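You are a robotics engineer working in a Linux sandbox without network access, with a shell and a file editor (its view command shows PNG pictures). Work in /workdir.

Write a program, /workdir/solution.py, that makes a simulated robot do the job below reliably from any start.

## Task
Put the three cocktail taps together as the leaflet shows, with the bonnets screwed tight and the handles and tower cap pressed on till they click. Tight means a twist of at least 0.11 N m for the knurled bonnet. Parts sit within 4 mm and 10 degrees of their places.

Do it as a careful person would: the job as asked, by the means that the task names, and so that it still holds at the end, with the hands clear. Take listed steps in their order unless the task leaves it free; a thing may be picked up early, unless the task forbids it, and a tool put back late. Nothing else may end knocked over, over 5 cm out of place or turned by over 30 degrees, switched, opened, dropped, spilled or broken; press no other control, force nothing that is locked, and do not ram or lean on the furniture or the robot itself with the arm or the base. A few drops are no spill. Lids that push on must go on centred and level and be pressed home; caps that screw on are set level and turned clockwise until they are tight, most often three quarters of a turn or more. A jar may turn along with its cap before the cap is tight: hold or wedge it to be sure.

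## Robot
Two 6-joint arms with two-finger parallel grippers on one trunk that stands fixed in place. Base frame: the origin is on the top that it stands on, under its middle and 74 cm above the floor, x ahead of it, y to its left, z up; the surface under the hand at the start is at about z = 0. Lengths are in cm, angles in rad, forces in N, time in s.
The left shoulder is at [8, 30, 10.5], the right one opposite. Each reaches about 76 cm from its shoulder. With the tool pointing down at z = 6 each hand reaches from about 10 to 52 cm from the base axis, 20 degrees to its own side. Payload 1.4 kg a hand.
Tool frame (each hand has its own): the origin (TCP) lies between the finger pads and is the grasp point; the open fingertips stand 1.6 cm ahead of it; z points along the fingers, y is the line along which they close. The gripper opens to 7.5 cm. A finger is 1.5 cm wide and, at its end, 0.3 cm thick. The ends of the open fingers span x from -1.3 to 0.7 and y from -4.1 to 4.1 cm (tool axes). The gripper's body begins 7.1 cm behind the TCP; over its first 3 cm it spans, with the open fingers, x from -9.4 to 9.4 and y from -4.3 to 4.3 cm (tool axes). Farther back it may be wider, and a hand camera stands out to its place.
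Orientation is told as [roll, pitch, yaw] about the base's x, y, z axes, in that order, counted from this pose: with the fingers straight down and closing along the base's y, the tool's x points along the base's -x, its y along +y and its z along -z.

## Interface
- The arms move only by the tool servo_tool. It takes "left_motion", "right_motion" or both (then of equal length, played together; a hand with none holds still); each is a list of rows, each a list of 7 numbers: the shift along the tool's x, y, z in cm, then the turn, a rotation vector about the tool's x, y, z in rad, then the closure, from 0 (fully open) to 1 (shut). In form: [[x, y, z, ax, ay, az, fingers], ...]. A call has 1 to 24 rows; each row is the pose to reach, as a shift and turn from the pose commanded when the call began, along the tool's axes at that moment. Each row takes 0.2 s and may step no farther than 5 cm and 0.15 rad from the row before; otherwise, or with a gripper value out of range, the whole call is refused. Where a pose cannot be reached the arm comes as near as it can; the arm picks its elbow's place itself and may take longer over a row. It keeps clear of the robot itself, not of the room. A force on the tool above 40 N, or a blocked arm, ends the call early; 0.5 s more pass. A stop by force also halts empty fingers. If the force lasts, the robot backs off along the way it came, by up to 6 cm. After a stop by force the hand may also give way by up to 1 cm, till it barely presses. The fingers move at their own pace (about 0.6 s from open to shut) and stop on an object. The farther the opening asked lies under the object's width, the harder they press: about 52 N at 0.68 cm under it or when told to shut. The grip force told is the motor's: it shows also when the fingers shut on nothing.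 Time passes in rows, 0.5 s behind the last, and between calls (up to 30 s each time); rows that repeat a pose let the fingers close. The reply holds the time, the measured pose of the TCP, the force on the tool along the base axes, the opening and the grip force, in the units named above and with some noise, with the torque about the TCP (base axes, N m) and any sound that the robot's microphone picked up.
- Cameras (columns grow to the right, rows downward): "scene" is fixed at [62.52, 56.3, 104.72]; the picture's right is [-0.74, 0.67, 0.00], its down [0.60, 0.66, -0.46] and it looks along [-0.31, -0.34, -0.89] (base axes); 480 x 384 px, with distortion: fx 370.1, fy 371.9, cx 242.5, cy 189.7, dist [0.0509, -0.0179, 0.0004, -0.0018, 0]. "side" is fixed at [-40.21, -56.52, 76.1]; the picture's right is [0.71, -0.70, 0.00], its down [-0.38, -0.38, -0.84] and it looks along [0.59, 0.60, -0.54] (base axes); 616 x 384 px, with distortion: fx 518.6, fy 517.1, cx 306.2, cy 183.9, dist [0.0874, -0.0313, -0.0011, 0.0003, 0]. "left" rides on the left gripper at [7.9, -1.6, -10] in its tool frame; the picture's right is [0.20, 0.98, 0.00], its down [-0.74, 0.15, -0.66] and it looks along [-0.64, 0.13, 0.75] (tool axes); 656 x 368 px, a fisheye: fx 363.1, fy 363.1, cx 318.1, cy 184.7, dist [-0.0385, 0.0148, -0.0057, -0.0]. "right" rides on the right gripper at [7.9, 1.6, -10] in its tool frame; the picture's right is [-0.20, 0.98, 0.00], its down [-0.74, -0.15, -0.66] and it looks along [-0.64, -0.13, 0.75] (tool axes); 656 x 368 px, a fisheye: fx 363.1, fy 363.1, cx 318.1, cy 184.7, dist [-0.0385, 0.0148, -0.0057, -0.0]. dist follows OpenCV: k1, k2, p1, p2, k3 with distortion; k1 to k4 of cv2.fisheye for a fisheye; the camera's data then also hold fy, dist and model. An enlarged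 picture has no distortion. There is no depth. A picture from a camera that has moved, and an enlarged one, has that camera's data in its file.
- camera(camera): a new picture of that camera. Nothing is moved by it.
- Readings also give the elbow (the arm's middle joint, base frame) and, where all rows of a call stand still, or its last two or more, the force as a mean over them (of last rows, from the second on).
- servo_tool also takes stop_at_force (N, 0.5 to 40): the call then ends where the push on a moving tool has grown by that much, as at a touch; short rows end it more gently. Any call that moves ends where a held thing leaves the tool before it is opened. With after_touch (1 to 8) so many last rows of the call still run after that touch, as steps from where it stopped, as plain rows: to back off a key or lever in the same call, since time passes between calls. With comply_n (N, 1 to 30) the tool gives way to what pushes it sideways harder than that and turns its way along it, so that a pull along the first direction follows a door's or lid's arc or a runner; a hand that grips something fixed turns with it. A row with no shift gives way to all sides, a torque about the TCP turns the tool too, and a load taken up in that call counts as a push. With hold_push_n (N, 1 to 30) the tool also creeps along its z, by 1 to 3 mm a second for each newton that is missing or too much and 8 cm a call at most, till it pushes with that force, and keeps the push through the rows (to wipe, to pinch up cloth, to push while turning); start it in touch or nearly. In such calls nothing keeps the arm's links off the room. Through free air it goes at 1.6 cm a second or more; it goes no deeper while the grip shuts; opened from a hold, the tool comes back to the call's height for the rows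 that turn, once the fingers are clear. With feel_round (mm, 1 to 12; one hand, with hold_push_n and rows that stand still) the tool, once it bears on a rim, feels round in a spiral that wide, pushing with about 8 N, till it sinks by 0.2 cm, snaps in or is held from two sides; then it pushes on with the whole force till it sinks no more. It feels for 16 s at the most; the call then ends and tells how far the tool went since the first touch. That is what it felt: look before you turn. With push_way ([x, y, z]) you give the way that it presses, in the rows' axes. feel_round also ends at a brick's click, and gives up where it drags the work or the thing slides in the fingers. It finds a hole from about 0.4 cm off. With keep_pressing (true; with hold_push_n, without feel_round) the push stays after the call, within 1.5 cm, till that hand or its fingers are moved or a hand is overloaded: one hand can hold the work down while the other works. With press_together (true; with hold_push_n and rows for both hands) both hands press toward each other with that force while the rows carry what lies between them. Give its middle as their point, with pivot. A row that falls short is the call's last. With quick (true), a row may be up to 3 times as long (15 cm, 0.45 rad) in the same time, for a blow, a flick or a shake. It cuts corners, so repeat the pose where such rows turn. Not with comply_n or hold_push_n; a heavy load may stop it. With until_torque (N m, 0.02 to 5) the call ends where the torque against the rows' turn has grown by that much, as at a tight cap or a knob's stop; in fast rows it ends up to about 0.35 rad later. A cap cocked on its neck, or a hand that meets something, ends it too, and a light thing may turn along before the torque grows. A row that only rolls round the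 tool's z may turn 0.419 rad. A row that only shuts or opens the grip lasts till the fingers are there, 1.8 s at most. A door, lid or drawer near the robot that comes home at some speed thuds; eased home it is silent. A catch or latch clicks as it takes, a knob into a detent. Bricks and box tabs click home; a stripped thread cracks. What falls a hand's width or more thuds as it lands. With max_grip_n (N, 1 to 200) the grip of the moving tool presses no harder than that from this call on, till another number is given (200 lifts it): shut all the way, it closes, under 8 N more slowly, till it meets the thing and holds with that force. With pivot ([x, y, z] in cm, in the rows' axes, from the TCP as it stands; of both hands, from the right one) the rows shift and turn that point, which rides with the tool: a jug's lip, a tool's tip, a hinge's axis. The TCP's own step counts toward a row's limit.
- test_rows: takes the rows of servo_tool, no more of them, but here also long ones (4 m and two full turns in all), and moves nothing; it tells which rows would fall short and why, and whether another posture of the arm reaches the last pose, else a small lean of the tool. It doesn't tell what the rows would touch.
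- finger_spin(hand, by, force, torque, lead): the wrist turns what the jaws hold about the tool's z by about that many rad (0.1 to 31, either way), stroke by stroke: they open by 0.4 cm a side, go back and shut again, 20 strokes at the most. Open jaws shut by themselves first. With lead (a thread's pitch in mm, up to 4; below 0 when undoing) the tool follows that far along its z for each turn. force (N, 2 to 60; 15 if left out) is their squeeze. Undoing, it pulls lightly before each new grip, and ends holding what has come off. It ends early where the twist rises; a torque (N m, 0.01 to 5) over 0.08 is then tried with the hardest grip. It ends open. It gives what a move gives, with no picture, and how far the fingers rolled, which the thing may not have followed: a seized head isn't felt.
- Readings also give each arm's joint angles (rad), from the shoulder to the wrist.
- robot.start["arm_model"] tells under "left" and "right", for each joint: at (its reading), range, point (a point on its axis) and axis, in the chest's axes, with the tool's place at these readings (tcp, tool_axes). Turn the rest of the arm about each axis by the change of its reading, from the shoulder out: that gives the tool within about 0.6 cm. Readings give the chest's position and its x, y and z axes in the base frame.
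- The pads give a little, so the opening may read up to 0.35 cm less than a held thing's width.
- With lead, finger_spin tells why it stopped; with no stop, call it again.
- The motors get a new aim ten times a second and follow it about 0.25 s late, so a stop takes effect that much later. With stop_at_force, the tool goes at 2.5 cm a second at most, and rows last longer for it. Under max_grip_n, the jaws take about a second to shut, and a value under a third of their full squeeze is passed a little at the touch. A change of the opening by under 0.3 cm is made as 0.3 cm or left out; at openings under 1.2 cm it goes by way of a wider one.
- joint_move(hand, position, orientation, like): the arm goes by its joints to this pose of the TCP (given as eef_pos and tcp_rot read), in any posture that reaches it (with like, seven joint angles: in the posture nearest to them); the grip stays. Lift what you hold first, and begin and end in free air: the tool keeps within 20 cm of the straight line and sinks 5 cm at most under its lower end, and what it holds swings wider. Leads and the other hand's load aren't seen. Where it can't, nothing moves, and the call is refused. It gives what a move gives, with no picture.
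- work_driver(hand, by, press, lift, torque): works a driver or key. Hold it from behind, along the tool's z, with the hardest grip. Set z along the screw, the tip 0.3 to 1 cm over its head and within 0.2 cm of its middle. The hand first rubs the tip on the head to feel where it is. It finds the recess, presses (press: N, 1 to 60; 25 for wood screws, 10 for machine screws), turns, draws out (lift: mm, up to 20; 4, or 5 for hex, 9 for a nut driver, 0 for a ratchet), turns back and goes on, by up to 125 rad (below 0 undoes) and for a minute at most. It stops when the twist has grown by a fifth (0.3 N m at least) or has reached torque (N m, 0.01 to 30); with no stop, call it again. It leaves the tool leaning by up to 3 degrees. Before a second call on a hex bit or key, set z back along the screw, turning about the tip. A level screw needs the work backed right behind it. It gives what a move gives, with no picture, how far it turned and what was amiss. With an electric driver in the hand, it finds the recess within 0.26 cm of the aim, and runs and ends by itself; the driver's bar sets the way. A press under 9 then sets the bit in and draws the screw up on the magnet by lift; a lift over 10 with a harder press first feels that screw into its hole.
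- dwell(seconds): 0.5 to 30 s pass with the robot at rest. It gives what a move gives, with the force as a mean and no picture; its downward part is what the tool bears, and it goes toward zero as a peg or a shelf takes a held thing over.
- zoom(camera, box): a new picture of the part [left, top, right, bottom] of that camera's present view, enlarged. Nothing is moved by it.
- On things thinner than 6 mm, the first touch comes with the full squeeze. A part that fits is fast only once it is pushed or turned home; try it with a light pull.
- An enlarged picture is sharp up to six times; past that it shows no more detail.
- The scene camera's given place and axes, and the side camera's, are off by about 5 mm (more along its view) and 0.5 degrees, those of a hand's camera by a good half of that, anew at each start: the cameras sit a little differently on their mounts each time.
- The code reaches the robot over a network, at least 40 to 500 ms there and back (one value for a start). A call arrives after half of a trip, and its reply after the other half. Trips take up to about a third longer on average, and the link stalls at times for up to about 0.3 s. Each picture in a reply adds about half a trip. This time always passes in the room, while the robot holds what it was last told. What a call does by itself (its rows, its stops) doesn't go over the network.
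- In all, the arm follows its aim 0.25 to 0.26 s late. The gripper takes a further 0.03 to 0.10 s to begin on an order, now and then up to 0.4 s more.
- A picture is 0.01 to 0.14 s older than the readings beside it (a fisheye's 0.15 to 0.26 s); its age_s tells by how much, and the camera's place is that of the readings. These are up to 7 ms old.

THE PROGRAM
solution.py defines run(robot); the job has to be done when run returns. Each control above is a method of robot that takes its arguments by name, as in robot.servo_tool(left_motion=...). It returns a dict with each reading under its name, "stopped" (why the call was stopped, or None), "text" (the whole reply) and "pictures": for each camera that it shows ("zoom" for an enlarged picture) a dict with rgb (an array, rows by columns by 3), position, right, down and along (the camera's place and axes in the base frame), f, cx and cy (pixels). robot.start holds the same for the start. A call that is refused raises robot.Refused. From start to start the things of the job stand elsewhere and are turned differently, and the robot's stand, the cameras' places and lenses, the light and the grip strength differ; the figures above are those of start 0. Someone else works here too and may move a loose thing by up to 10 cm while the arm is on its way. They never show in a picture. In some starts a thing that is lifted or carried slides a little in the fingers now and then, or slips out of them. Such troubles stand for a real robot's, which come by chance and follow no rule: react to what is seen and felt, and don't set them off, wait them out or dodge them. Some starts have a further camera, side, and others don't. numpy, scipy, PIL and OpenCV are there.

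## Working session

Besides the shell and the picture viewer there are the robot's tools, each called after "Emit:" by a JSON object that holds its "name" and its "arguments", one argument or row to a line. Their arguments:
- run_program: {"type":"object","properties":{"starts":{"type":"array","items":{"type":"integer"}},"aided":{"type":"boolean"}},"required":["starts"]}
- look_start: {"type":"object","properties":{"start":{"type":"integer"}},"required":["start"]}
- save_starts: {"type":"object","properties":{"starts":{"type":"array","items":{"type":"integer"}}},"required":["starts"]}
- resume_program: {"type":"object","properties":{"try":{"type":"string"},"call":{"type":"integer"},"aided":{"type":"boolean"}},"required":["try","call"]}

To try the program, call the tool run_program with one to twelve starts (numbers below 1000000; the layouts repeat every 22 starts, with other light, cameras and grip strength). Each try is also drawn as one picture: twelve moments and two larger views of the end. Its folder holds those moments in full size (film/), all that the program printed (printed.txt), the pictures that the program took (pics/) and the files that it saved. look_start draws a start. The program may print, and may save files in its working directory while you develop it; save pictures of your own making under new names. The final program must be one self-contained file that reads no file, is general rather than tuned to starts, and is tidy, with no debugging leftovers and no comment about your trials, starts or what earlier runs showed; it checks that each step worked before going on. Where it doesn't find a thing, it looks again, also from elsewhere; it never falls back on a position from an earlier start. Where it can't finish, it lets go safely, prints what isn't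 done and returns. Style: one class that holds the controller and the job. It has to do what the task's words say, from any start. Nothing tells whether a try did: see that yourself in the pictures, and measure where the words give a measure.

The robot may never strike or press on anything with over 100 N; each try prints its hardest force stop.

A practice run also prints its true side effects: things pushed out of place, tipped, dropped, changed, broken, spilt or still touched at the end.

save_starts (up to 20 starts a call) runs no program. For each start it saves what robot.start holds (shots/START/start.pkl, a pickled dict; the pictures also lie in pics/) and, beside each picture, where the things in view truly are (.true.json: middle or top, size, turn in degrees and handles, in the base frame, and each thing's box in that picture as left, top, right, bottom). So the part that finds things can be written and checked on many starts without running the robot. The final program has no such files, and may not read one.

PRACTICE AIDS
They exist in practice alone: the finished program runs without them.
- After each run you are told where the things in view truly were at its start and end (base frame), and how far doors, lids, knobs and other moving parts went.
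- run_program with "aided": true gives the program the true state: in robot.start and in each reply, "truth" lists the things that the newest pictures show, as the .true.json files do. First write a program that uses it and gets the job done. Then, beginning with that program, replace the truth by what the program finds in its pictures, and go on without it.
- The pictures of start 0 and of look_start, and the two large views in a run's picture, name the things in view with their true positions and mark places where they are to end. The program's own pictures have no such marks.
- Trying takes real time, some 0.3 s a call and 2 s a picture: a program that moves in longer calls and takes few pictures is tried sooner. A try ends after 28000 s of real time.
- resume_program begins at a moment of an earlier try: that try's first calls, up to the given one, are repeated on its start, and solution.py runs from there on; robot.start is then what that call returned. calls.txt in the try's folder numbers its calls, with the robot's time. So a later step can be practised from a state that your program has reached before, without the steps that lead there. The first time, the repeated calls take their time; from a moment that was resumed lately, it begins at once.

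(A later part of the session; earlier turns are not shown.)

```bash
cd /workdir; sed -n 1,330p src/f_work.py
```

```text
    # ------------------------------------------------------------ planning

    def freedom(self, arm, poses, width, but, lifts):
        """Rates tool poses by the room about the arm, there and with the hand raised and drawn back."""
        q = self.joints_for(arm, np.array([shift(z=up) @ poses @ shift(z=-back) for up, back in lifts]))
        rating = np.full(len(poses), -9.0)
        ok = ((q > LIMITS[0]) & (q < LIMITS[1])).all((0, 2)) & ~near_any(q, arm.barred).any(0)
        if ok.any():
            gap = self.gaps(arm, q[:, ok].reshape(-1, 6), width, but=but, finesse=12, alone=True).min(0)
            strain = np.square(2 * (q[0, ok] - LIMITS.mean(0)) / (LIMITS[1] - LIMITS[0])) @ [0.2, 0.2, 0.2, 0, 0.5, 0.4]
            gap = gap.reshape(len(lifts), -1).min(0)
            rating[ok] = np.where(gap > 0.3, 1 + np.minimum(gap, 2.5) - 0.5 * strain, gap - 0.3)
        return rating

    def grips(self, arm, thing, at, holds, setting=False):
        """For each hold, the rating and the pose of the best way to apply it to a thing at a pose."""
        part = PARTS[thing.kind]
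        ats = at[None] if thing.kind in FLAT else alike(thing.kind, at)
        aside = setting and part.aside and at[2, 3] > 0.3
        poses = np.array([ats @ shift(*(part.aside * hold.out + part.depth * Z) * bool(aside)) @ hold.pose
                          for hold in holds])
        openings, ratings = np.array([hold.opening for hold in holds]), np.zeros(poses.shape[:2])
        for opening in np.unique(openings):
            same = openings == opening
            ratings[same] = self.freedom(arm, np.vstack(poses[same]), opening, [thing],
                                         [(0, 0), (part.lift, 0), (2, 3)]).reshape(-1, len(ats))
        return ratings.max(1), poses[np.arange(len(holds)), ratings.argmax(1)]

    def clear_spots(self, thing, rests):
        """Free places on the table where a thing can be laid in any of these ways."""
        others = [other for other in self.things if other is not thing]
        spots = apply(self.stand, [(x, y, 0) for x in (22, 32, 42) for y in range(-48, 49, 12)]) * [1, 1, 0]
        places = [shift(*spot) @ turn(2, a * DEG) @ rest for spot in spots for rest in rests
                  for a in ((0,) if is_round(thing.kind, rest) else range(0, 360, 90))]
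        return [place for place in places if (place[:2, 3] > TABLE[0] + 4).all() and not self.occupied(
            np.vstack([apply(place, HULLS[thing.kind]) + 3 * way for way in (X, -X, Y, -Y, 0 * X)]), others).any()]

    def stations(self, thing):
        """Free places where a thing can be set down to be taken anew."""
        rests = RESTS[thing.kind][:2 if thing.pose[2, 2] < 0.7 else 1]
        if thing.kind in ("cap", "bonnet") and thing.pose[2, 2] < -0.7:
            rests = [shift(z=0.6) @ toppled(SHAPES[thing.kind], 98 * DEG)]
        if thing.kind not in BADGES:
            return self.clear_spots(thing, rests)
        return self.clear_spots(thing, rests[1:]) + [
            place @ turn(2, a * DEG) for _, place in STEPS[3] for a in (0, 180)
            if all(other.lost or norm(other.pose[:3, 3] - place[:3, 3]) > 2 for other in self.things)]

    def plan(self, thing, goal):
        """The arm, the hold and the place for a thing's next move: its goal, or else a station on the way."""
        holds = PARTS[thing.kind].holds + (PARTS[thing.kind].rescue if thing.pose[2, 2] < 0.7 else [])
        places = [goal, goal @ turn(2, np.pi)] if thing.kind in FLAT or thing.kind in BADGES and thing.tumbled else [goal]
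        goals = len(places)

        def rate(at, setting=False):
            return np.array([self.grips(arm, thing, at, holds, setting)[0] for arm in self.arms])

        def worth(take, put):
            least = np.minimum(take, put)
            return np.where(least > 0, least + 0.1 * np.maximum(take, put) - [hold.cost for hold in holds], -99)

        take, tables = rate(thing.pose), np.array([rate(place, True) for place in places])
        if worth(take, tables).max() < 1.2 and min(take.max(), tables.max()) > 0:
            places += self.stations(thing)
            tables = np.array([*tables, *map(rate, places[goals:])])
        onward = np.where(np.arange(len(places)) < goals, 99.0, -99.0)
        links = np.array([worth(table, tables).max((1, 2)) for table in tables])
        for _ in range(3):
            onward = np.maximum(onward, np.minimum(links, onward).max(1) - 1.2)
        values = np.minimum(worth(take, tables) - 1.2 * (onward < 99)[:, None, None], onward[:, None, None])
        values += 0.01 * worth(take, tables) - np.array(
            [0.4 * abs(heading(inv(thing.pose) @ place)) * (thing.kind in FLAT) for place in places])[:, None, None]
        n, i, j = np.unravel_index(values.argmax(), values.shape)
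        return Record(value=values.max(), thing=thing, arm=self.arms[i], hold=holds[j], place=places[n], final=n < goals)

    # ------------------------------------------------------------ taking things

    def on_tower(self, thing):
        return not thing.lost and (thing.kind == "tower" or thing.placed or thing.pose[2, 3] > 10)

    def reach_for(self, arm, thing, pose, opening):
        """Brings the open hand near a pose at a thing and looks at it. Gives the pose as it then should be."""
        hold = inv(thing.pose) @ pose
        self.use(arm)
        self.open_to(arm, opening)
        arm.drift = np.eye(4)
        self.travel(arm, self.joints_for(arm, shift(z=2) @ pose @ shift(z=-3)))
        if self.on_tower(thing):
            self.sight_place(arm, pose[:3, 3])
            found = thing.placed or self.sight_on_tower(arm, thing)
        else:
            seen = self.inspect(arm, thing, 1.5, pose[:3, 3] if PARTS[thing.kind].aside else None, True)
            found, thing.pose = seen.sure, seen.pose if seen.sure else thing.pose
        if not found:
            thing.lost, thing.fell, thing.placed = True, thing.fell or self.on_tower(thing), False
            raise Setback("the %s is not where it was" % thing.kind)
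        return thing.pose @ hold

    def fetch(self, arm, thing, hold):
        part = PARTS[thing.kind]
        pose = self.grips(arm, thing, thing.pose, [hold])[1][0]
        thing.pose = pose @ inv(hold.pose)
        pose = self.reach_for(arm, thing, pose, hold.opening)
        thing.lost = True
        arm.barred.append(self.joints_for(arm, pose))       # till this grip has proved good
        self.approach(arm, pose, (1.8, 0.6, 0), 0.08)
        thing.grip, thing.hold = inv(self.tool(arm)) @ thing.pose, hold
        self.grasp(arm, hold.width, part.squeeze)
        arm.held, thing.lost, thing.placed = thing, False, False
        pose = self.tool(arm)
        stop = self.slide(arm, shift(z=part.lift) @ pose, step=0.5, stop_at_force=22)
        if stop and "out of reach" not in stop:
            self.slide(arm, pose, step=0.5, stop_at_force=10)
            arm.held, thing.lost, thing.fell = None, True, True
            raise Setback("the %s did not come up" % thing.kind)
        arm.barred.pop()

    def approach(self, arm, pose, heights, tolerance):
        """Comes down on a pose in stages, each of which takes out what the joints' friction left over."""
        for height in heights:
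            if self.slide(arm, shift(z=height) @ pose, step=0.5, stop_at_force=14):
                height = self.tool(arm)[2, 3] - pose[2, 3] + 0.2
                if height > heights[-1] + 0.9 and arm.held is None:
                    arm.barred.append(self.joints_for(arm, shift(z=heights[-1]) @ pose))
                    self.withdraw(arm)
                    raise Setback("something is in the %s hand's way" % arm.name)
                self.slide(arm, shift(z=height) @ pose)
                break
        pose = shift(z=height) @ pose
        for _ in range(3):
            off = (self.tool(arm) - pose)[:3, 3]
            if norm(off * [1, 1, 0.4]) < tolerance or norm(off) > 0.5:
                return
            self.slide(arm, shift(z=np.clip(off[2], -0.1, 0.1)) @ pose)

    def grasp(self, arm, width, squeeze):
        arm.squeeze = 0.0
        self.play(arm, [arm.read] * 3, max_grip_n=squeeze)
        if not self.holds_width(arm, width):
            raise Setback("the fingers closed on %.1f cm, not on %.1f cm" % (self.reply[arm.name + "_width"], width))

    def holds_width(self, arm, width):
        return -min(0.45, width / 2) < self.reply[arm.name + "_width"] - width < 0.25

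    # ------------------------------------------------------------ placing things

    def measure_grip(self, arm, roll=24):
        """Finds from a picture how a small thing lies in the hand, where it may have slid down."""
        thing = arm.held
        lo, hi = BOUNDS[thing.kind]
        for _ in range(2):
            pose = self.pose_of(thing)
            view = self.look(arm, apply(pose, (lo + hi) / 2), norm(hi - lo) / 2 + 0.3, [thing])
            seen = track(SHAPES[thing.kind], [shift(z=-sunk) @ pose for sunk in np.arange(0, hi[2] / 3, 0.5)], view, 0.4,
                         [0.2, 0.1, 0.2, 0.03, 0.04, 0.02], inv(thing.grip) @ shift(z=1), roll=roll)
            if seen.match < 0.4:
                raise Setback("the %s does not show in the hand" % thing.kind)
            thing.grip = inv(self.tool(arm)) @ seen.pose
            if norm((seen.pose - pose)[:3, 3]) < 0.4:
                return

    def sight_place(self, arm, point, but=None):
        """Takes out the arm's error near a point of the tower, from how its camera shows the tower there."""
        marks = self.things[:1] + [thing for thing in self.things[1:] if self.on_tower(thing) and thing is not but
                                   and thing is not arm.held and (thing.done if point[2] > 10 else thing.kind in FLAT)]
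        view = self.look(arm, point, 10 if point[2] > 10 else 20, marks)
        seen = track(joined(*[(thing.pose, SHAPES[thing.kind]) for thing in marks]), [np.eye(4)], view, 0.8,
                     [0.3] * 3 + [0.012] * 3, shift(*point))
        if seen.match > 0.55:
            arm.drift = inv(seen.pose) @ arm.drift
        elif point[2] > 10:
            raise Setback("the tower does not show as it should")

    def sight_on_tower(self, arm, thing):
        """Finds just how a small thing sits on the tower. Gives whether it is about where it should be."""
        lo, hi = BOUNDS[thing.kind]
        middle = shift(*(lo + hi) / 2)
        view = self.look(arm, (thing.pose @ middle)[:3, 3], norm(hi - lo) / 2 + 2.5, [thing])
        seen = track(SHAPES[thing.kind], [shift(z=z) @ thing.pose for z in (0, -0.4, 0.4, 1)], view, 0.3,
                     [0.12, 0.12, 0.5, 0.04, 0.04, 0.01], middle, level=True)
        if seen.match < PROOF[thing.kind][0] - 0.1:
            return False
        thing.pose = seen.pose
        return True

    def face(self, thing, before=None):
        """Brings the camera of a free hand to where it shows most of a thing, away from where a camera was before.
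        Gives its arm."""
        points = apply(thing.pose, HULLS[thing.kind])
        points, solids, options = points[::1 + len(points) // 40], self.solids([thing]), []
        for arm in self.arms:
            own = moved(inv(arm.eye), fingers(7.5).solids)
            for q, eye in zip(*self.viewpoints(arm, points.mean(0), 20, 32, alone=True)):
                view = Record(pose=eye, f=363, middle=np.array([340, 170]), size=(680, 340), screens=solids + moved(eye, own))
                steep = min((eye[2, 3] - points[:, 2].mean()) / norm(eye[:3, 3] - points.mean(0)), 0.8)
                anew = 0 if before is None else min(norm(aimed(points.mean(0), before)[:3, 2]
                                                         - aimed(points.mean(0), eye[:3, 3])[:3, 2]), 0.5)
                options.append((shows(view, points).mean() + 0.7 * steep + anew + self.random.uniform(0, 0.05)
                                - norm((q - self.joints(arm)) * LEVERS) / 500, arm, q))
        if not options:
            raise Setback("no hand's camera gets to face the %s" % thing.kind)
        _, arm, q = max(options, key=lambda option: option[0])
        self.go_and_look(arm, q)
        return arm

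    def sight_long(self, thing, goal):
        """Finds how the tray or the grate lies: on the rim of its place, with one side on that, or in its place.
        Gives whether it is in its place."""
        arm, half, rim = self.face(thing), BOUNDS[thing.kind][1] - 0.5, PARTS[thing.kind].depth
        flat = levelled(thing.pose, goal[2, 3])
        poses = [flat] + [shift(z=rim) @ flat @ turn(2, a * DEG) for a in range(-12, 13, 3)]
        for out, a in product((X, -X, Y, -Y), (-3, 0, 3)):
            span = 2 * abs(out @ half) - max((flat[:3, 3] - goal[:3, 3]) @ flat[:3, :3] @ out, 0)
            poses.append(propped(thing.kind, flat @ turn(2, a * DEG), out, rim / span))
        self.sight_place(arm, goal[:3, 3], thing)
        view = self.look(arm, flat[:3, 3] + Z, 16, [thing])
        seen = track(SHAPES[thing.kind], poses, view, 1.5, [0.5, 0.5, 0.2, 0.015, 0.03, 0.04], shift(z=1.5), level=True)
        home = fit(SHAPES[thing.kind], goal, [view], [0.1, 0.1, 0.01, 0.001, 0.001, 0.01], (3, 2, 1.2, 0.9), shift(z=1.5))
        if home.match > max(PROOF[thing.kind][0] - 0.03, seen.match - 0.045):
            thing.pose = home.pose
            return True
        if seen.match < 0.6:
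            thing.lost, thing.fell, thing.placed = True, True, False
            raise Setback("the %s does not show where it was put" % thing.kind)
        thing.pose = seen.pose
        return False

    def put(self, arm, place):
        """Carries the held thing to a place, sets it there and lets go."""
        thing = arm.held
        part = PARTS[thing.kind]
        place = self.grips(arm, thing, place, [thing.hold], True)[1][0] @ inv(thing.hold.pose)
        pose = place @ inv(thing.grip)
        self.use(arm)
        self.travel(arm, self.joints_for(arm, shift(z=part.lift) @ pose))
        if place[2, 3] > 10:
            self.insert(arm, place)
        else:
            if not part.aside:
                self.measure_grip(arm)
            elif place[2, 3] > 0.3:
                self.sight_place(arm, pose[:3, 3])
            pose = place @ inv(thing.grip)
            self.approach(arm, pose, (1.5, 0.5, 0.25), 0.08)
            self.slide(arm, shift(z=-0.25) @ pose, step=0.25, stop_at_force=8)
        self.release(arm, place)

    def set_aside(self, arm):
        """Stands the held thing on a free spot of the table."""
        thing = arm.held
        hold = altered(thing.hold, pose=inv(thing.grip))
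        pose = max((self.grips(arm, thing, place, [hold]) for place in self.clear_spots(thing, RESTS[thing.kind][:2])),
                   key=lambda option: option[0][0])[1][0]
        self.use(arm)
        self.travel(arm, self.joints_for(arm, shift(z=3) @ pose))
        self.slide(arm, shift(z=-0.3) @ pose, step=0.3, stop_at_force=10)
        self.release(arm, pose @ thing.grip)
        thing.lost = thing.fell = True

    def insert(self, arm, place):
        """Lowers the held thing into or onto its place. If it stays on a rim, it is tried a little nearer and farther."""
        thing = arm.held
        depth = PARTS[thing.kind].depth
        for farther in (0, 0.15, -0.15, 0.3, -0.3):
            self.measure_grip(arm)
            self.slide(arm, shift(z=depth + 0.8) @ place @ inv(thing.grip), step=0.4)
            self.sight_place(arm, place[:3, 3] + Z * depth)
            pose = place @ inv(thing.grip)
            pose = shift(*farther * pose[:2, 2] / norm(pose[:2, 2])) @ pose
            self.approach(arm, pose, (depth + 0.5, depth + 0.25), 0.06)
            self.lower(arm, pose)
            self.measure_grip(arm, 0)
            off = (self.pose_of(thing) - place)[:3, 3]
            if norm(off[:2]) < 0.6 and off[2] < 0.55:
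                return
            self.slide(arm, shift(*(self.tool(arm) - pose)[:2, 3], depth + 0.8) @ pose, step=0.4)
        arm.barred.append(self.joints_for(arm, pose))
        raise Setback("the %s does not go in" % thing.kind)

    def lower(self, arm, pose):
        """Lowers the held thing till it bears. Where that is too early, it feels round for the hole."""
        self.slide(arm, shift(z=-0.3) @ pose, step=0.25, stop_at_force=10)
        height = self.tool(arm)[2, 3] - pose[2, 3]
        if height > 0.45:
            k = np.linspace(0, 1, 23)
            spiral = 0.4 * np.minimum(k / 0.6, (1 - k) / 0.3).clip(0, 1) * np.exp(6j * np.pi * k)
            self.follow(arm, np.array([shift(p.real, p.imag, height - 0.5) @ pose for p in spiral]))
            self.slide(arm, shift(z=-0.3) @ pose, step=0.25, stop_at_force=10)

    def press_home(self, thing):
        """Presses on a thing's top with the shut fingers, harder and harder, till it clicks.
        The soft joints are aimed beyond their places by just so much that the push is straight down."""
        prod = self.prod(thing, Z * (BOUNDS[thing.kind][1, 2] - 0.5), -Z, 0, 75 if thing.kind == "handle" else 20)
        if prod.value < -9:
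            raise Setback("no finger gets at the %s to press it" % thing.kind)
        arm = prod.arm
        pose = self.reach_for(arm, thing, prod.begin, 0)
        self.approach(arm, pose, (0, -0.4), 0.1)
        aim = slack = self.joints(arm)
        give = (chain(aim)[6][2, 3] - chain(aim + 0.01 * np.eye(6))[6][:, 2, 3]) / STIFFNESS
        for force in range(0, 32, 4):
            height = self.tool(arm)[2, 3] - pose[2, 3]
            if self.clicked() or height < -1.3 - 0.1 * force:
                break
            last, aim = aim, aim + 4 * give + self.joints_for(arm, shift(z=height) @ pose) - self.joints(arm)
            if self.shift_aim(arm, last, aim):
                slack = aim
                break
        self.shift_aim(arm, aim, slack)
        self.withdraw(arm)
        if not self.clicked():
            raise Setback("the %s did not click" % thing.kind)

    def shift_aim(self, arm, old, new):
        """Moves the posture that the arm aims for, wherever it stands itself."""
        return self.play(arm, [*arm.read @ inv(chain(old)[6]) @ chain(spaced([old, new], 0.8))[6]])

    def clicked(self):
        return any("snap" in sound or "click" in sound for sound in self.sounds)

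    def release(self, arm, pose):
        thing, arm.held = arm.held, None
        thing.pose = pose
        thing.lost = thing.fell = pose[2, 2] < 0.7
        self.open_to(arm, thing.hold.opening)
        self.withdraw(arm)

    def withdraw(self, arm):
        self.slide(arm, shift(z=2) @ self.tool(arm) @ shift(z=-3))
```

```bash
cd /workdir; sed -n 331,444p src/f_work.py; cat src/g_job.py; cat devrun.py; cat ed.py
```

```text
    # ------------------------------------------------------------ pushing the tray and the grate home

    def push_home(self, thing, goal):
        """Prods the tray or the grate till it sinks into its place. Where it lies beside that, it is lined up first."""
        part = PARTS[thing.kind]
        half = BOUNDS[thing.kind][1] - 0.5
        for _ in range(10):
            goal = max(alike(thing.kind, goal), key=lambda M: M[:3, 0] @ thing.pose[:3, 0])
            if self.sight_long(thing, goal):
                return
            error = untwist(inv(levelled(thing.pose, 0)) @ levelled(goal, 0))[[0, 1, 5]] * [1, 1, GYRATION]
            height, slopes = thing.pose[2, 3] - goal[2, 3], thing.pose[2, :2] * half[:2]
            if height + np.abs(slopes).sum() < 0.4 and norm(error[:2]) < 0.28:
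                return
            lateral = error * (np.abs(error) < max(np.abs(error[:2]).max(), 1.5))
            if height - np.abs(slopes).sum() > 0.3 and norm(lateral) > 0.12:
                error = lateral
            error[:2] -= 0.3 * np.clip(2 * slopes / part.depth, -1, 1)
            self.nudge(thing, error)
        raise Setback("the %s does not settle in its place" % thing.kind)

    def nudge(self, thing, error):
        """Pushes a flat thing at that of its faces which takes out most of an error (x, y, turn * GYRATION)."""
        faces = PARTS[thing.kind].faces
        effects = np.array([np.r_[way[:2], np.cross(spot, way)[2] / GYRATION] for spot, way in faces])
        gains = effects @ error / norm(effects, axis=1)
        best = Record(value=-99)
        for i in np.argsort(-gains):
            worth = 12 * gains[i] / gains.max()
            if gains[i] > 0.4 * gains.max() and worth + 3 > best.value:
                prod = self.prod(thing, *faces[i], effects[i] @ error)
                prod.value, prod.effect = prod.value + worth, effects[i] * gains[i] / norm(effects[i])
                best = max(best, prod, key=lambda prod: prod.value)
        if best.value < 0:
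            raise Setback("no finger gets at the %s to push it" % thing.kind)
        arm = best.arm
        self.approach(arm, self.reach_for(arm, thing, best.begin, 0), (2.0, 0), 0.15)
        for _ in range(2):
            if self.slide(arm, best.end, step=0.3, stop_at_force=8):
                break
        self.slide(arm, shift(*-0.3 * best.way) @ self.tool(arm))
        self.withdraw(arm)
        thing.pose = thing.pose @ shift(*best.effect[:2]) @ turn(2, best.effect[2] / GYRATION)

    def prod(self, thing, spot, way, far, best=15):
        """The best arm and tool poses, with about the best tilt, for the shut fingers to push a spot on a thing so far."""
        spot, way = apply(thing.pose, spot), levelled(thing.pose, 0)[:3, :3] @ way
        tilt, yaw, roll = np.mgrid[-20:90:10, 0:360:15, -30:31:15].reshape(3, -1)
        begin = pointing(tilt, yaw) @ turn(0, roll * DEG)
        skin = FINGERTIPS @ np.swapaxes(begin[:, :3, :3], 1, 2)
        lowest = skin[..., 2].min(1)
        ahead = np.where(skin[..., 2] < lowest[:, None] + 1.05, skin @ way, -9)
        first = ahead > ahead.max(1, keepdims=True) - 0.03
        touch = (skin * first[..., None]).sum(1) / first.sum(1)[:, None]
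        begin[:, :3, 3] = spot - 0.6 * way - np.c_[touch[:, :2], lowest]
        end = shift(*(0.6 + far) * way) @ begin
        free = np.array([np.minimum(self.freedom(arm, begin, 0, [], [(0, 0), (2.5, 0), (2, 3)]),
                                    self.freedom(arm, end, 0, [thing], [(0, 0), (2, 3)])) for arm in self.arms])
        value = np.where(free > 0, free - (touch[:, 2] - lowest) - (np.abs(tilt - best) + np.abs(roll)) / 60, -99)
        i, j = np.unravel_index(value.argmax(), value.shape)
        return Record(value=value.max(), arm=self.arms[i], begin=begin[j], end=end[j], way=way)

    # ------------------------------------------------------------ screwing

    def choose_stroke(self, thing):
        """The arm, the hold and the tool poses, a step apart, of a long clockwise stroke on a thing."""
        options = []
        for arm, hold in product(self.arms, PARTS[thing.kind].holds):
            poses = shift(*thing.pose[:3, 3]) @ turn(2, -np.arange(-24, 48) * STROKE_STEP) @ hold.pose
            free = self.freedom(arm, poses, hold.opening, [thing], [(0, 0), (-THREAD, 0), (2, 3)]) > 1.6
            ends = np.flatnonzero(np.diff(np.r_[False, free, False])).reshape(-1, 2)
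            options += [(min(b - a, 21) - 4 * hold.cost + (b - a) / 10, arm, hold, poses[a:b])
                        for a, b in ends if b - a > 4]
        if not options:
            raise Setback("no arm can turn the %s" % thing.kind)
        _, arm, hold, poses = max(options, key=lambda option: option[0])
        spare = max(len(poses) - 21, 0) // 2
        return arm, hold, poses[spare:spare + 21]

    def follow(self, arm, poses, **options):
        """Moves the tool through poses in the world, once the fingers are where they should be."""
        return self.play(arm, [arm.read, *chain(self.joints_for(arm, poses))[6]], **options)

    def stroke(self, arm, poses, axis):
        """Turns the gripped bonnet through these tool poses. Gives how many it got through, and whether it is tight."""
        stop = self.follow(arm, poses[[*range(1, len(poses)), -1]], hold_push_n=3, until_torque=0.15,
                           push_way=[*map(float, -self.tool(arm)[2, :3])])
        steps = norm(untwist(inv(poses) @ self.tool(arm))[:, 3:], axis=1).argmin()
        if "torque" not in str(stop) or steps > len(poses) - 3:
            return steps, False
        self.follow(arm, axis @ turn(2, -np.array([3, 6, 9, 12, 12]) * DEG) @ inv(axis) @ self.tool(arm))
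        return steps, True

    def screw(self, thing, goal):
        """Turns a bonnet down till two strokes running find it tight. The light grip slips before the thread can strip."""
        arm, hold, poses = self.choose_stroke(thing)
        self.reach_for(arm, thing, poses[0], hold.opening)
        self.approach(arm, poses[0], (1.5, 0), 0.1)
        turned = firm = 0
        while firm < 2 and turned < 5 * 360 * DEG:
            self.grasp(arm, hold.width, 25)
            steps, tight = self.stroke(arm, poses, shift(*goal[:3, 3]))
            firm = tight * (1 + firm * (steps < 3))
            turned += STROKE_STEP * max(steps, 2)
            poses = shift(z=-THREAD * steps * STROKE_STEP / (3.3 * 360 * DEG)) @ poses
            arm.width, arm.squeeze = hold.opening, None
            self.follow(arm, poses[[*range(steps - 1, -1, -1), 0, 0]])
            self.approach(arm, poses[0], (0,), 0.15)
        self.withdraw(arm)
        thing.pose = shift(z=-THREAD) @ goal
        self.sight_place(arm, goal[:3, 3])
        if firm < 2 or not self.sight_on_tower(arm, thing) or thing.pose[2, 3] > goal[2, 3] - THREAD / 2:
            raise Setback("the bonnet did not go down tight")

    # ------------------------------------------------------------ the job

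    def next_move(self, kind, goal):
        """The best move toward a goal of the piece in work, or else of any loose thing of a kind."""
        things = [self.piece] if self.piece else [thing for thing in self.things if thing.kind == kind and not thing.done]
        return max((self.plan(thing, goal) for thing in things if not thing.lost), key=lambda move: move.value,
                   default=Record(value=-99))

    def best_order(self, step):
        """The order of a step's parts in which they are least in each other's way."""
        options = []
        for order in permutations(step):
            before, values = [dict(vars(thing)) for thing in self.things], []
            for kind, goal in order:
                move = self.next_move(kind, goal)
                values.append(move.value)
                if move.value > -9:
                    move.thing.pose, move.thing.done = goal, True
            for thing, state in zip(self.things, before):
                vars(thing).update(state)
            options.append((min(values) + 0.2 * sum(values), order))
            if min(values) > 2:
                break
        return max(options, key=lambda option: option[0])[1]

    def bring(self, kind, goal):
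        """Carries a thing of a kind to its goal, by way of stations where it has to be taken anew."""
        for _ in range(6):
            if self.piece and self.piece.placed:
                return
            if self.piece and self.piece.lost:
                self.find_again(self.piece)
            if not any(arm.held for arm in self.arms):
                move = self.next_move(kind, goal)
                if move.value < -9:
                    self.unbar()
                    raise Setback("no arm can carry the %s to its place" % kind)
                self.piece, self.piece.move = move.thing, move
                self.fetch(move.arm, move.thing, move.hold)
            self.sounds, move = [], self.piece.move
            self.put(move.arm, move.place)
            self.piece.placed = move.final
        raise Setback("the %s does not get to its place" % kind)

    def check_seat(self, thing, goal):
        """Makes sure that a small thing sits in its place."""
        for arm in [arm for arm in self.arms if norm((self.tool(arm) - goal)[:3, 3]) < 15] + [None]:
            arm = arm or self.face(thing)
            self.sight_place(arm, goal[:3, 3] + Z * PARTS[thing.kind].depth)
            if self.sight_on_tower(arm, thing):
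                break
        else:
            thing.lost, thing.fell, thing.placed = True, True, False
            raise Setback("the %s does not show in its place" % thing.kind)
        if thing.pose[2, 3] > goal[2, 3] + 0.7 or thing.pose[2, 2] < np.cos(12 * DEG):
            thing.placed = False
            raise Setback("the %s has not sunk into its place" % thing.kind)
        thing.pose = goal

    def fasten(self, thing, goal):
        part = PARTS[thing.kind]
        if part.aside:
            self.push_home(thing, goal)
        else:
            self.check_seat(thing, goal)
            if thing.kind == "bonnet":
                self.screw(thing, goal)
            if part.click and not self.clicked():
                self.press_home(thing)
            thing.pose = shift(z=-THREAD * (thing.kind == "bonnet")) @ goal
        thing.done = True

    def free_hands(self, loaded_too):
        for arm in self.arms:
            if arm.held is None and arm.squeeze is not None:
                self.open_to(arm, min(max(arm.width, self.reply[arm.name + "_width"] + 1), 7.5))
                self.withdraw(arm)
            elif arm.held and loaded_too:
                self.set_aside(arm)

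    def mount(self, kind, goal):
        """Brings a thing of a kind to its goal and makes it fast there."""
        if kind == "grate":
            goal = levelled(next(thing.pose for thing in self.things if thing.kind == "tray"), goal[2, 3])
        self.unbar()

        def attempt(n):
            self.free_hands(n % 3 == 2)
            for thing in self.missing(["stocked rack", kind]):
                if thing.lost:
                    self.find_again(thing)
            self.bring(kind, goal)
            self.fasten(self.piece, goal)

        if not self.persist(attempt, 12):
            raise Setback("the %s could not be mounted" % kind)
        self.piece = None
        self.todo = [(k, place) for k, place in self.todo if k != kind or norm((place - goal)[:3, 3]) > 2]

    def unbar(self):
        for arm in self.arms:
            arm.barred = []

    def persist(self, attempt, times):
        """Makes numbered attempts till one gets through. Gives whether one did."""
        for n in range(times):
            unseen = list(self.unseen)
            try:
                attempt(n)
                return True
            except TROUBLES as trouble:
                self.unseen = unseen
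                self.report(trouble)
        return False

    def report(self, trouble):
        print("Setback:", trouble)

    def get_ready(self, attempt):
        for arm in self.arms:
            q, goal = self.joints(arm), self.parking(arm)
            self.swing(arm, [q, np.r_[q[0], goal[1:]], goal])
        self.find_tower()
        self.survey()

    def assemble(self, attempt):
        for step in STEPS:
            for kind, goal in self.best_order(step):
                self.mount(kind, goal)

    def stand_back(self, attempt):
        """Sets down what a hand still holds, at last just where it is, and takes both hands clear."""
        for arm in self.arms:
            if arm.held and attempt > 1:
                self.slide(arm, shift(z=-self.pose_of(arm.held)[2, 3]) @ self.tool(arm), stop_at_force=10)
                self.release(arm, self.pose_of(arm.held))
        self.free_hands(True)
        self.use(None)

    def work(self):
        if self.persist(self.get_ready, 3):
            self.persist(self.assemble, 1)
        self.persist(self.stand_back, 4)
        if self.todo:
            print("Not done:", ", ".join(kind + " badge" * (kind in BADGES) for kind, _ in self.todo))
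        else:
            print("All parts are mounted.")


def run(robot):
    TapAssembly(robot).work()

import pickle,time,traceback
np.set_printoptions(suppress=True,precision=2,linewidth=200)
class Proxy:
    def __init__(s,r): s.r=r; s.start=r.start; s.Refused=r.Refused; s.log=[]; s.n=0
    def __getattr__(s,name):
        def f(**kw):
            r=getattr(s.r,name)(**kw); s.n+=1
            s.log.append((s.n,name,kw,{k:v for k,v in r.items() if k!='pictures'})); return r
        return f
_fit=fit; FITS=[]
def fit(s,M,views,*a,**k):
    r=_fit(s,M,views,*a,**k)
    FITS.append(dict(n=getattr(views[0],'n',None),s=s,M0=M,M=r.pose,match=r.match,count=r.count,C=views[0].pose.copy(),screens=views[0].screens,who=sys._getframe(1).f_code.co_name)); return r
_track=track
def track(s,poses,view,*a,**k):
    n=len(FITS); r=_track(s,poses,view,*a,**k); del FITS[n:]; who=sys._getframe(1).f_code.co_name
    FITS.append(dict(n=getattr(view,'n',None),s=s,M0=poses[0],M=r.pose,match=r.match,count=r.count,C=view.pose.copy(),screens=view.screens,who=who))
    M0=poses[0]@a[2]; M=r.pose@a[2]
    if DEV and who!='inspect': DEV[0].say(who,'match',r.match,r.count,'moved mm',((M[:3,3]-M0[:3,3])*10).round(1),'deg',(untwist(M@inv(M0))[3:]/DEG).round(1))
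    return r
import sys
DEV=[]; STATE=None
class Dev(TapAssembly):
    def __init__(s,robot):
        s.px=Proxy(robot); s.out=open('log.txt','w'); s.snaps=[]; s.t0=time.time()
        if STATE:
            import glob
            f=glob.glob('/workdir/runs/%s*/state_%d.pkl'%STATE)[0]
            s.doubts=[]; vars(s).update(pickle.load(open(f,'rb'))); s.robot=s.px; s.px.n=STATE[1]; s.call('dwell',seconds=.5)
        else: super().__init__(s.px)
    def truth(s,name):
        T=[t for t in next(e[3]['truth'] for e in s.px.log[::-1] if e[3].get('truth')) if name in t['name']]
        return [(s.stand@shift(*t['centre'][:2],t['foot_top_z'][0])@turn(2,(t['yaw']+90)*DEG),t) for t in T]
    def call(s,name,**kw):
        r=super().call(name,**kw)
        if name!='zoom':
            r['text']=r['text'].replace('the force on the tool changed by as much as was asked','FORCE').replace("; the commanded pose now lies on the row's line, as far along as the tool got",'')
            x=[l for l in r['text'].split('\n') if not l.startswith(('left_','right_','chest','t:','head','stops so')) and 'joints allow' not in l]
            if x: s.say('   >',{k:v for k,v in kw.items() if 'motion' not in k and k!='push_way'},x)
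        return r
    def off(s,arm,pose,tag=''):
        T=s.tool(arm); s.say(tag,'off mm',((T[:3,3]-pose[:3,3])*10).round(1),'deg',(untwist(T@inv(pose))[3:]/DEG).round(1),'F',s.reply[arm.name+'_wrist_force'],'T',s.reply[arm.name+'_ft_torque'],'w',s.reply[arm.name+'_width'],s.reply[arm.name+'_gripper_force'])
    def approach(s,arm,pose,heights,tolerance):
        super().approach(arm,pose,heights,tolerance)
        if len(heights)>1: s.off(arm,shift(z=heights[-1])@pose,'approach')
    def say(s,*a):
        print(f"[{s.px.n} {s.reply['t']:.0f}s]",*[np.round(x,2) if isinstance(x,(float,np.floating)) else x for x in a],file=s.out); s.out.flush()
    def snap(s,arm,point,half):
        v=super().snap(arm,point,half); v.n=s.px.n
        s.snaps.append(dict(n=v.n,hand=arm.name,joints=v.joints,eye=arm.eye,flaws=arm.flaws,stand=s.stand,held=arm.held and (arm.held.kind,arm.held.grip))); return v
    def zoom(s,*a):
        v=super().zoom(*a); v.n=s.px.n; return v
    def inspect(s,camera,thing,*a):
        r=super().inspect(camera,thing,*a); s.say('INSPECT',thing.kind,camera.name,'sure' if r.sure else 'no','match',r.match,'paint',r.paint,'share',r.share,'n',r.count,'at',r.pose[:3,3],heading(r.pose)/DEG,'tilt',np.arccos(r.pose[2,2])/DEG); return r
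    def tr(s,thing):
        T=next((e[3]['truth'] for e in s.px.log[::-1] if e[3].get('truth')),[]); p=apply(inv(s.stand)@s.pose_of(thing),BOUNDS[thing.kind].mean(0))
        T=[t for t in T if NAMES[next(k for k in NAMES if k in t['name'])]==thing.kind]
        if T: t=min(T,key=lambda t:norm(t['centre']-p)); return 'true',t['centre'],t['foot_top_z'],t['yaw'],t['tilt']
        return ('?',)
    def fetch(s,arm,thing,hold):
        s.say('fetch',thing.kind,arm.name,'tilt',np.arccos(-hold.pose[2,2])/DEG,'w',hold.width,hold.out); super().fetch(arm,thing,hold); s.off(arm,s.tool(arm),'lifted')
    def release(s,arm,pose):
        t=arm.held; s.off(arm,pose@inv(t.grip),'release'); s.say('   ',*s.tr(t)); super().release(arm,pose)
    def press_home(s,thing):
        s.pressing=thing
        try: super().press_home(thing)
        finally: s.pressing=None; s.say('pressed',*s.tr(thing))
    def slide(s,arm,goal,*a,**k):
        r=super().slide(arm,goal,*a,**k)
        if k.get('stop_at_force',99)<=10 and arm.held: s.off(arm,goal,'  low'); s.say('       ',*s.tr(arm.held))
        return r
    def shift_aim(s,arm,old,new):
        r=super().shift_aim(arm,old,new); s.say('   push',s.tool(arm)[:3,3],s.tool(arm)[:3,2],s.reply[arm.name+'_wrist_force'],*s.tr(s.pressing)); return r
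    def sight_place(s,arm,*a):
        super().sight_place(arm,*a)
        if arm.held and arm.held.kind not in FLAT: s.say('CROSS',arm.held.kind,arm.name,'hand',apply(inv(s.stand)@s.pose_of(arm.held),BOUNDS[arm.held.kind].mean(0)),'z',s.tool(arm)[:2,2],*s.tr(arm.held))
    def stroke(s,arm,poses,axis):
        r=super().stroke(arm,poses,axis); s.say('   stroke',len(poses),r,s.reply[arm.name+'_ft_torque'],*s.tr(Record(kind='bonnet',pose=shift(*s.tool(arm)[:3,3])))); return r
    def reach_for(s,arm,thing,pose,opening):
        if opening==0: s.say('  prod',arm.name,apply(pose,1.5*Z),'z',pose[:3,2])
        return super().reach_for(arm,thing,pose,opening)
    def route(s,arm,a,b):
        t=time.time(); p=super().route(arm,a,b); L=norm(np.diff(p,axis=0)*LEVERS,axis=1).sum(); D=norm((b-a)*LEVERS)
        if arm.held:
            P=s.frames(arm,spaced(p,3))[6]@arm.held.grip; s.say('carry',arm.held.kind,round(D),round(L),'top',P[:,2,3].max(),'tilt',np.arccos(P[:,2,2].min())/DEG,'cpu',round(time.time()-t,1))
        elif L>D+50 or time.time()-t>8: s.say('detour',arm.name,round(D),round(L),len(p),round(time.time()-t,1))
        return p
    def nudge(s,thing,goal):
        a=thing.pose.copy(); s.say('nudge',goal); super().nudge(thing,goal); s.say('nudged',(thing.pose-a)[:3,3],heading(inv(a)@thing.pose)/DEG)
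    def sight_long(s,thing,goal):
        r=super().sight_long(thing,goal); s.say('SEEN',thing.kind,r,thing.pose[:3,3],'up',thing.pose[:2,2]/DEG,'yaw',heading(thing.pose)/DEG,*s.tr(thing)); return r
    def sight_on_tower(s,arm,thing):
        r=super().sight_on_tower(arm,thing); s.say('SEEN',thing.kind,r,thing.pose[:3,3],(untwist(thing.pose)[3:]/DEG).round(1),'tilt',np.arccos(thing.pose[2,2])/DEG,*s.tr(thing)); return r
    def scan(s,view,thing,count):
        r=super().scan(view,thing,count); s.say('SCAN' if thing.fell else 'scan',view.n,view.camera.name,thing.kind,len(r)); return r
    def report(s,e):
        if type(e) is not RuntimeError: s.say(traceback.format_exc())
        s.say('SETBACK',e,*(s.tr(s.piece) if s.piece else ())); print(s.px.n,e); s.checkpoint('setback')
    def learn(s,arm,view,seen,truly,doubt):
        super().learn(arm,view,seen,truly,doubt); s.say('learn',arm.name,seen.match,untwist(inv(truly)@seen.pose)*np.r_[1,1,1,[1/DEG]*3])
    def dump(s):
        arms=[{k:v for k,v in vars(a).items() if k!='lens'} for a in s.arms]
        pickle.dump(dict(log=s.px.log,fits=FITS,snaps=s.snaps,arms=arms,stand=s.stand,things=s.things),open('log.pkl','wb'))
    def checkpoint(s,tag):
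        st={k:v for k,v in vars(s).items() if k not in('robot','px','out','snaps','t0','reply')}
        pickle.dump(st,open(f'state_{s.px.n}.pkl','wb')); s.say('checkpoint',tag,round(time.time()-s.t0))
def run(robot):
    d=Dev(robot); DEV.append(d)
    try: experiment(d)
    except Exception: d.say(traceback.format_exc()); print(traceback.format_exc()[-600:])
    d.dump(); print('calls',d.px.n,'real',round(time.time()-d.t0))
NAMES={'drip tray':'tray','drip grate':'grate','negroni':'red','spritz':'orange','mojito':'green','lever':'lever','bush':'bush','bonnet':'bonnet','handle':'handle','cap':'cap'}
def tower_truth(d,zmin=15):
    T=next(e[3]['truth'] for e in d.px.log[::-1] if e[3].get('truth'))
    d.say('TRUTH',[(t['name'].split()[-1],t['centre'],t['foot_top_z'],t['yaw'],t['tilt']) for t in T if t['centre'][2]>zmin])
def pick_of(d,kind,i=0): return [t for t in d.things if t.kind==kind and t.pose[2,3]<10][i]
def carry(d,thing,goal):
    arm,hold=d.choose_grip(thing,goal); d.say(thing.kind,arm.name,np.arccos(-hold[2,2])/DEG)
    d.fetch(arm,thing,hold); d.off(arm,d.tool(arm),'lifted'); d.checkpoint('held')
    pose=d.hover(arm,goal); d.checkpoint('over'); return arm,pose
def sub(f,*pairs):
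    f='/workdir/'+f; s=open(f).read()
    for a,b in pairs:
        assert s.count(a)==1,(a,s.count(a)); s=s.replace(a,b)
    open(f,'w').write(s)
def swap(f,start,end,new):
    f='/workdir/'+f; s=open(f).read(); assert s.count(start)==1,(start,s.count(start)); i=s.index(start); j=s.index(end,i+len(start)) if end else len(s)
    open(f,'w').write(s[:i]+new+s[j:])
```

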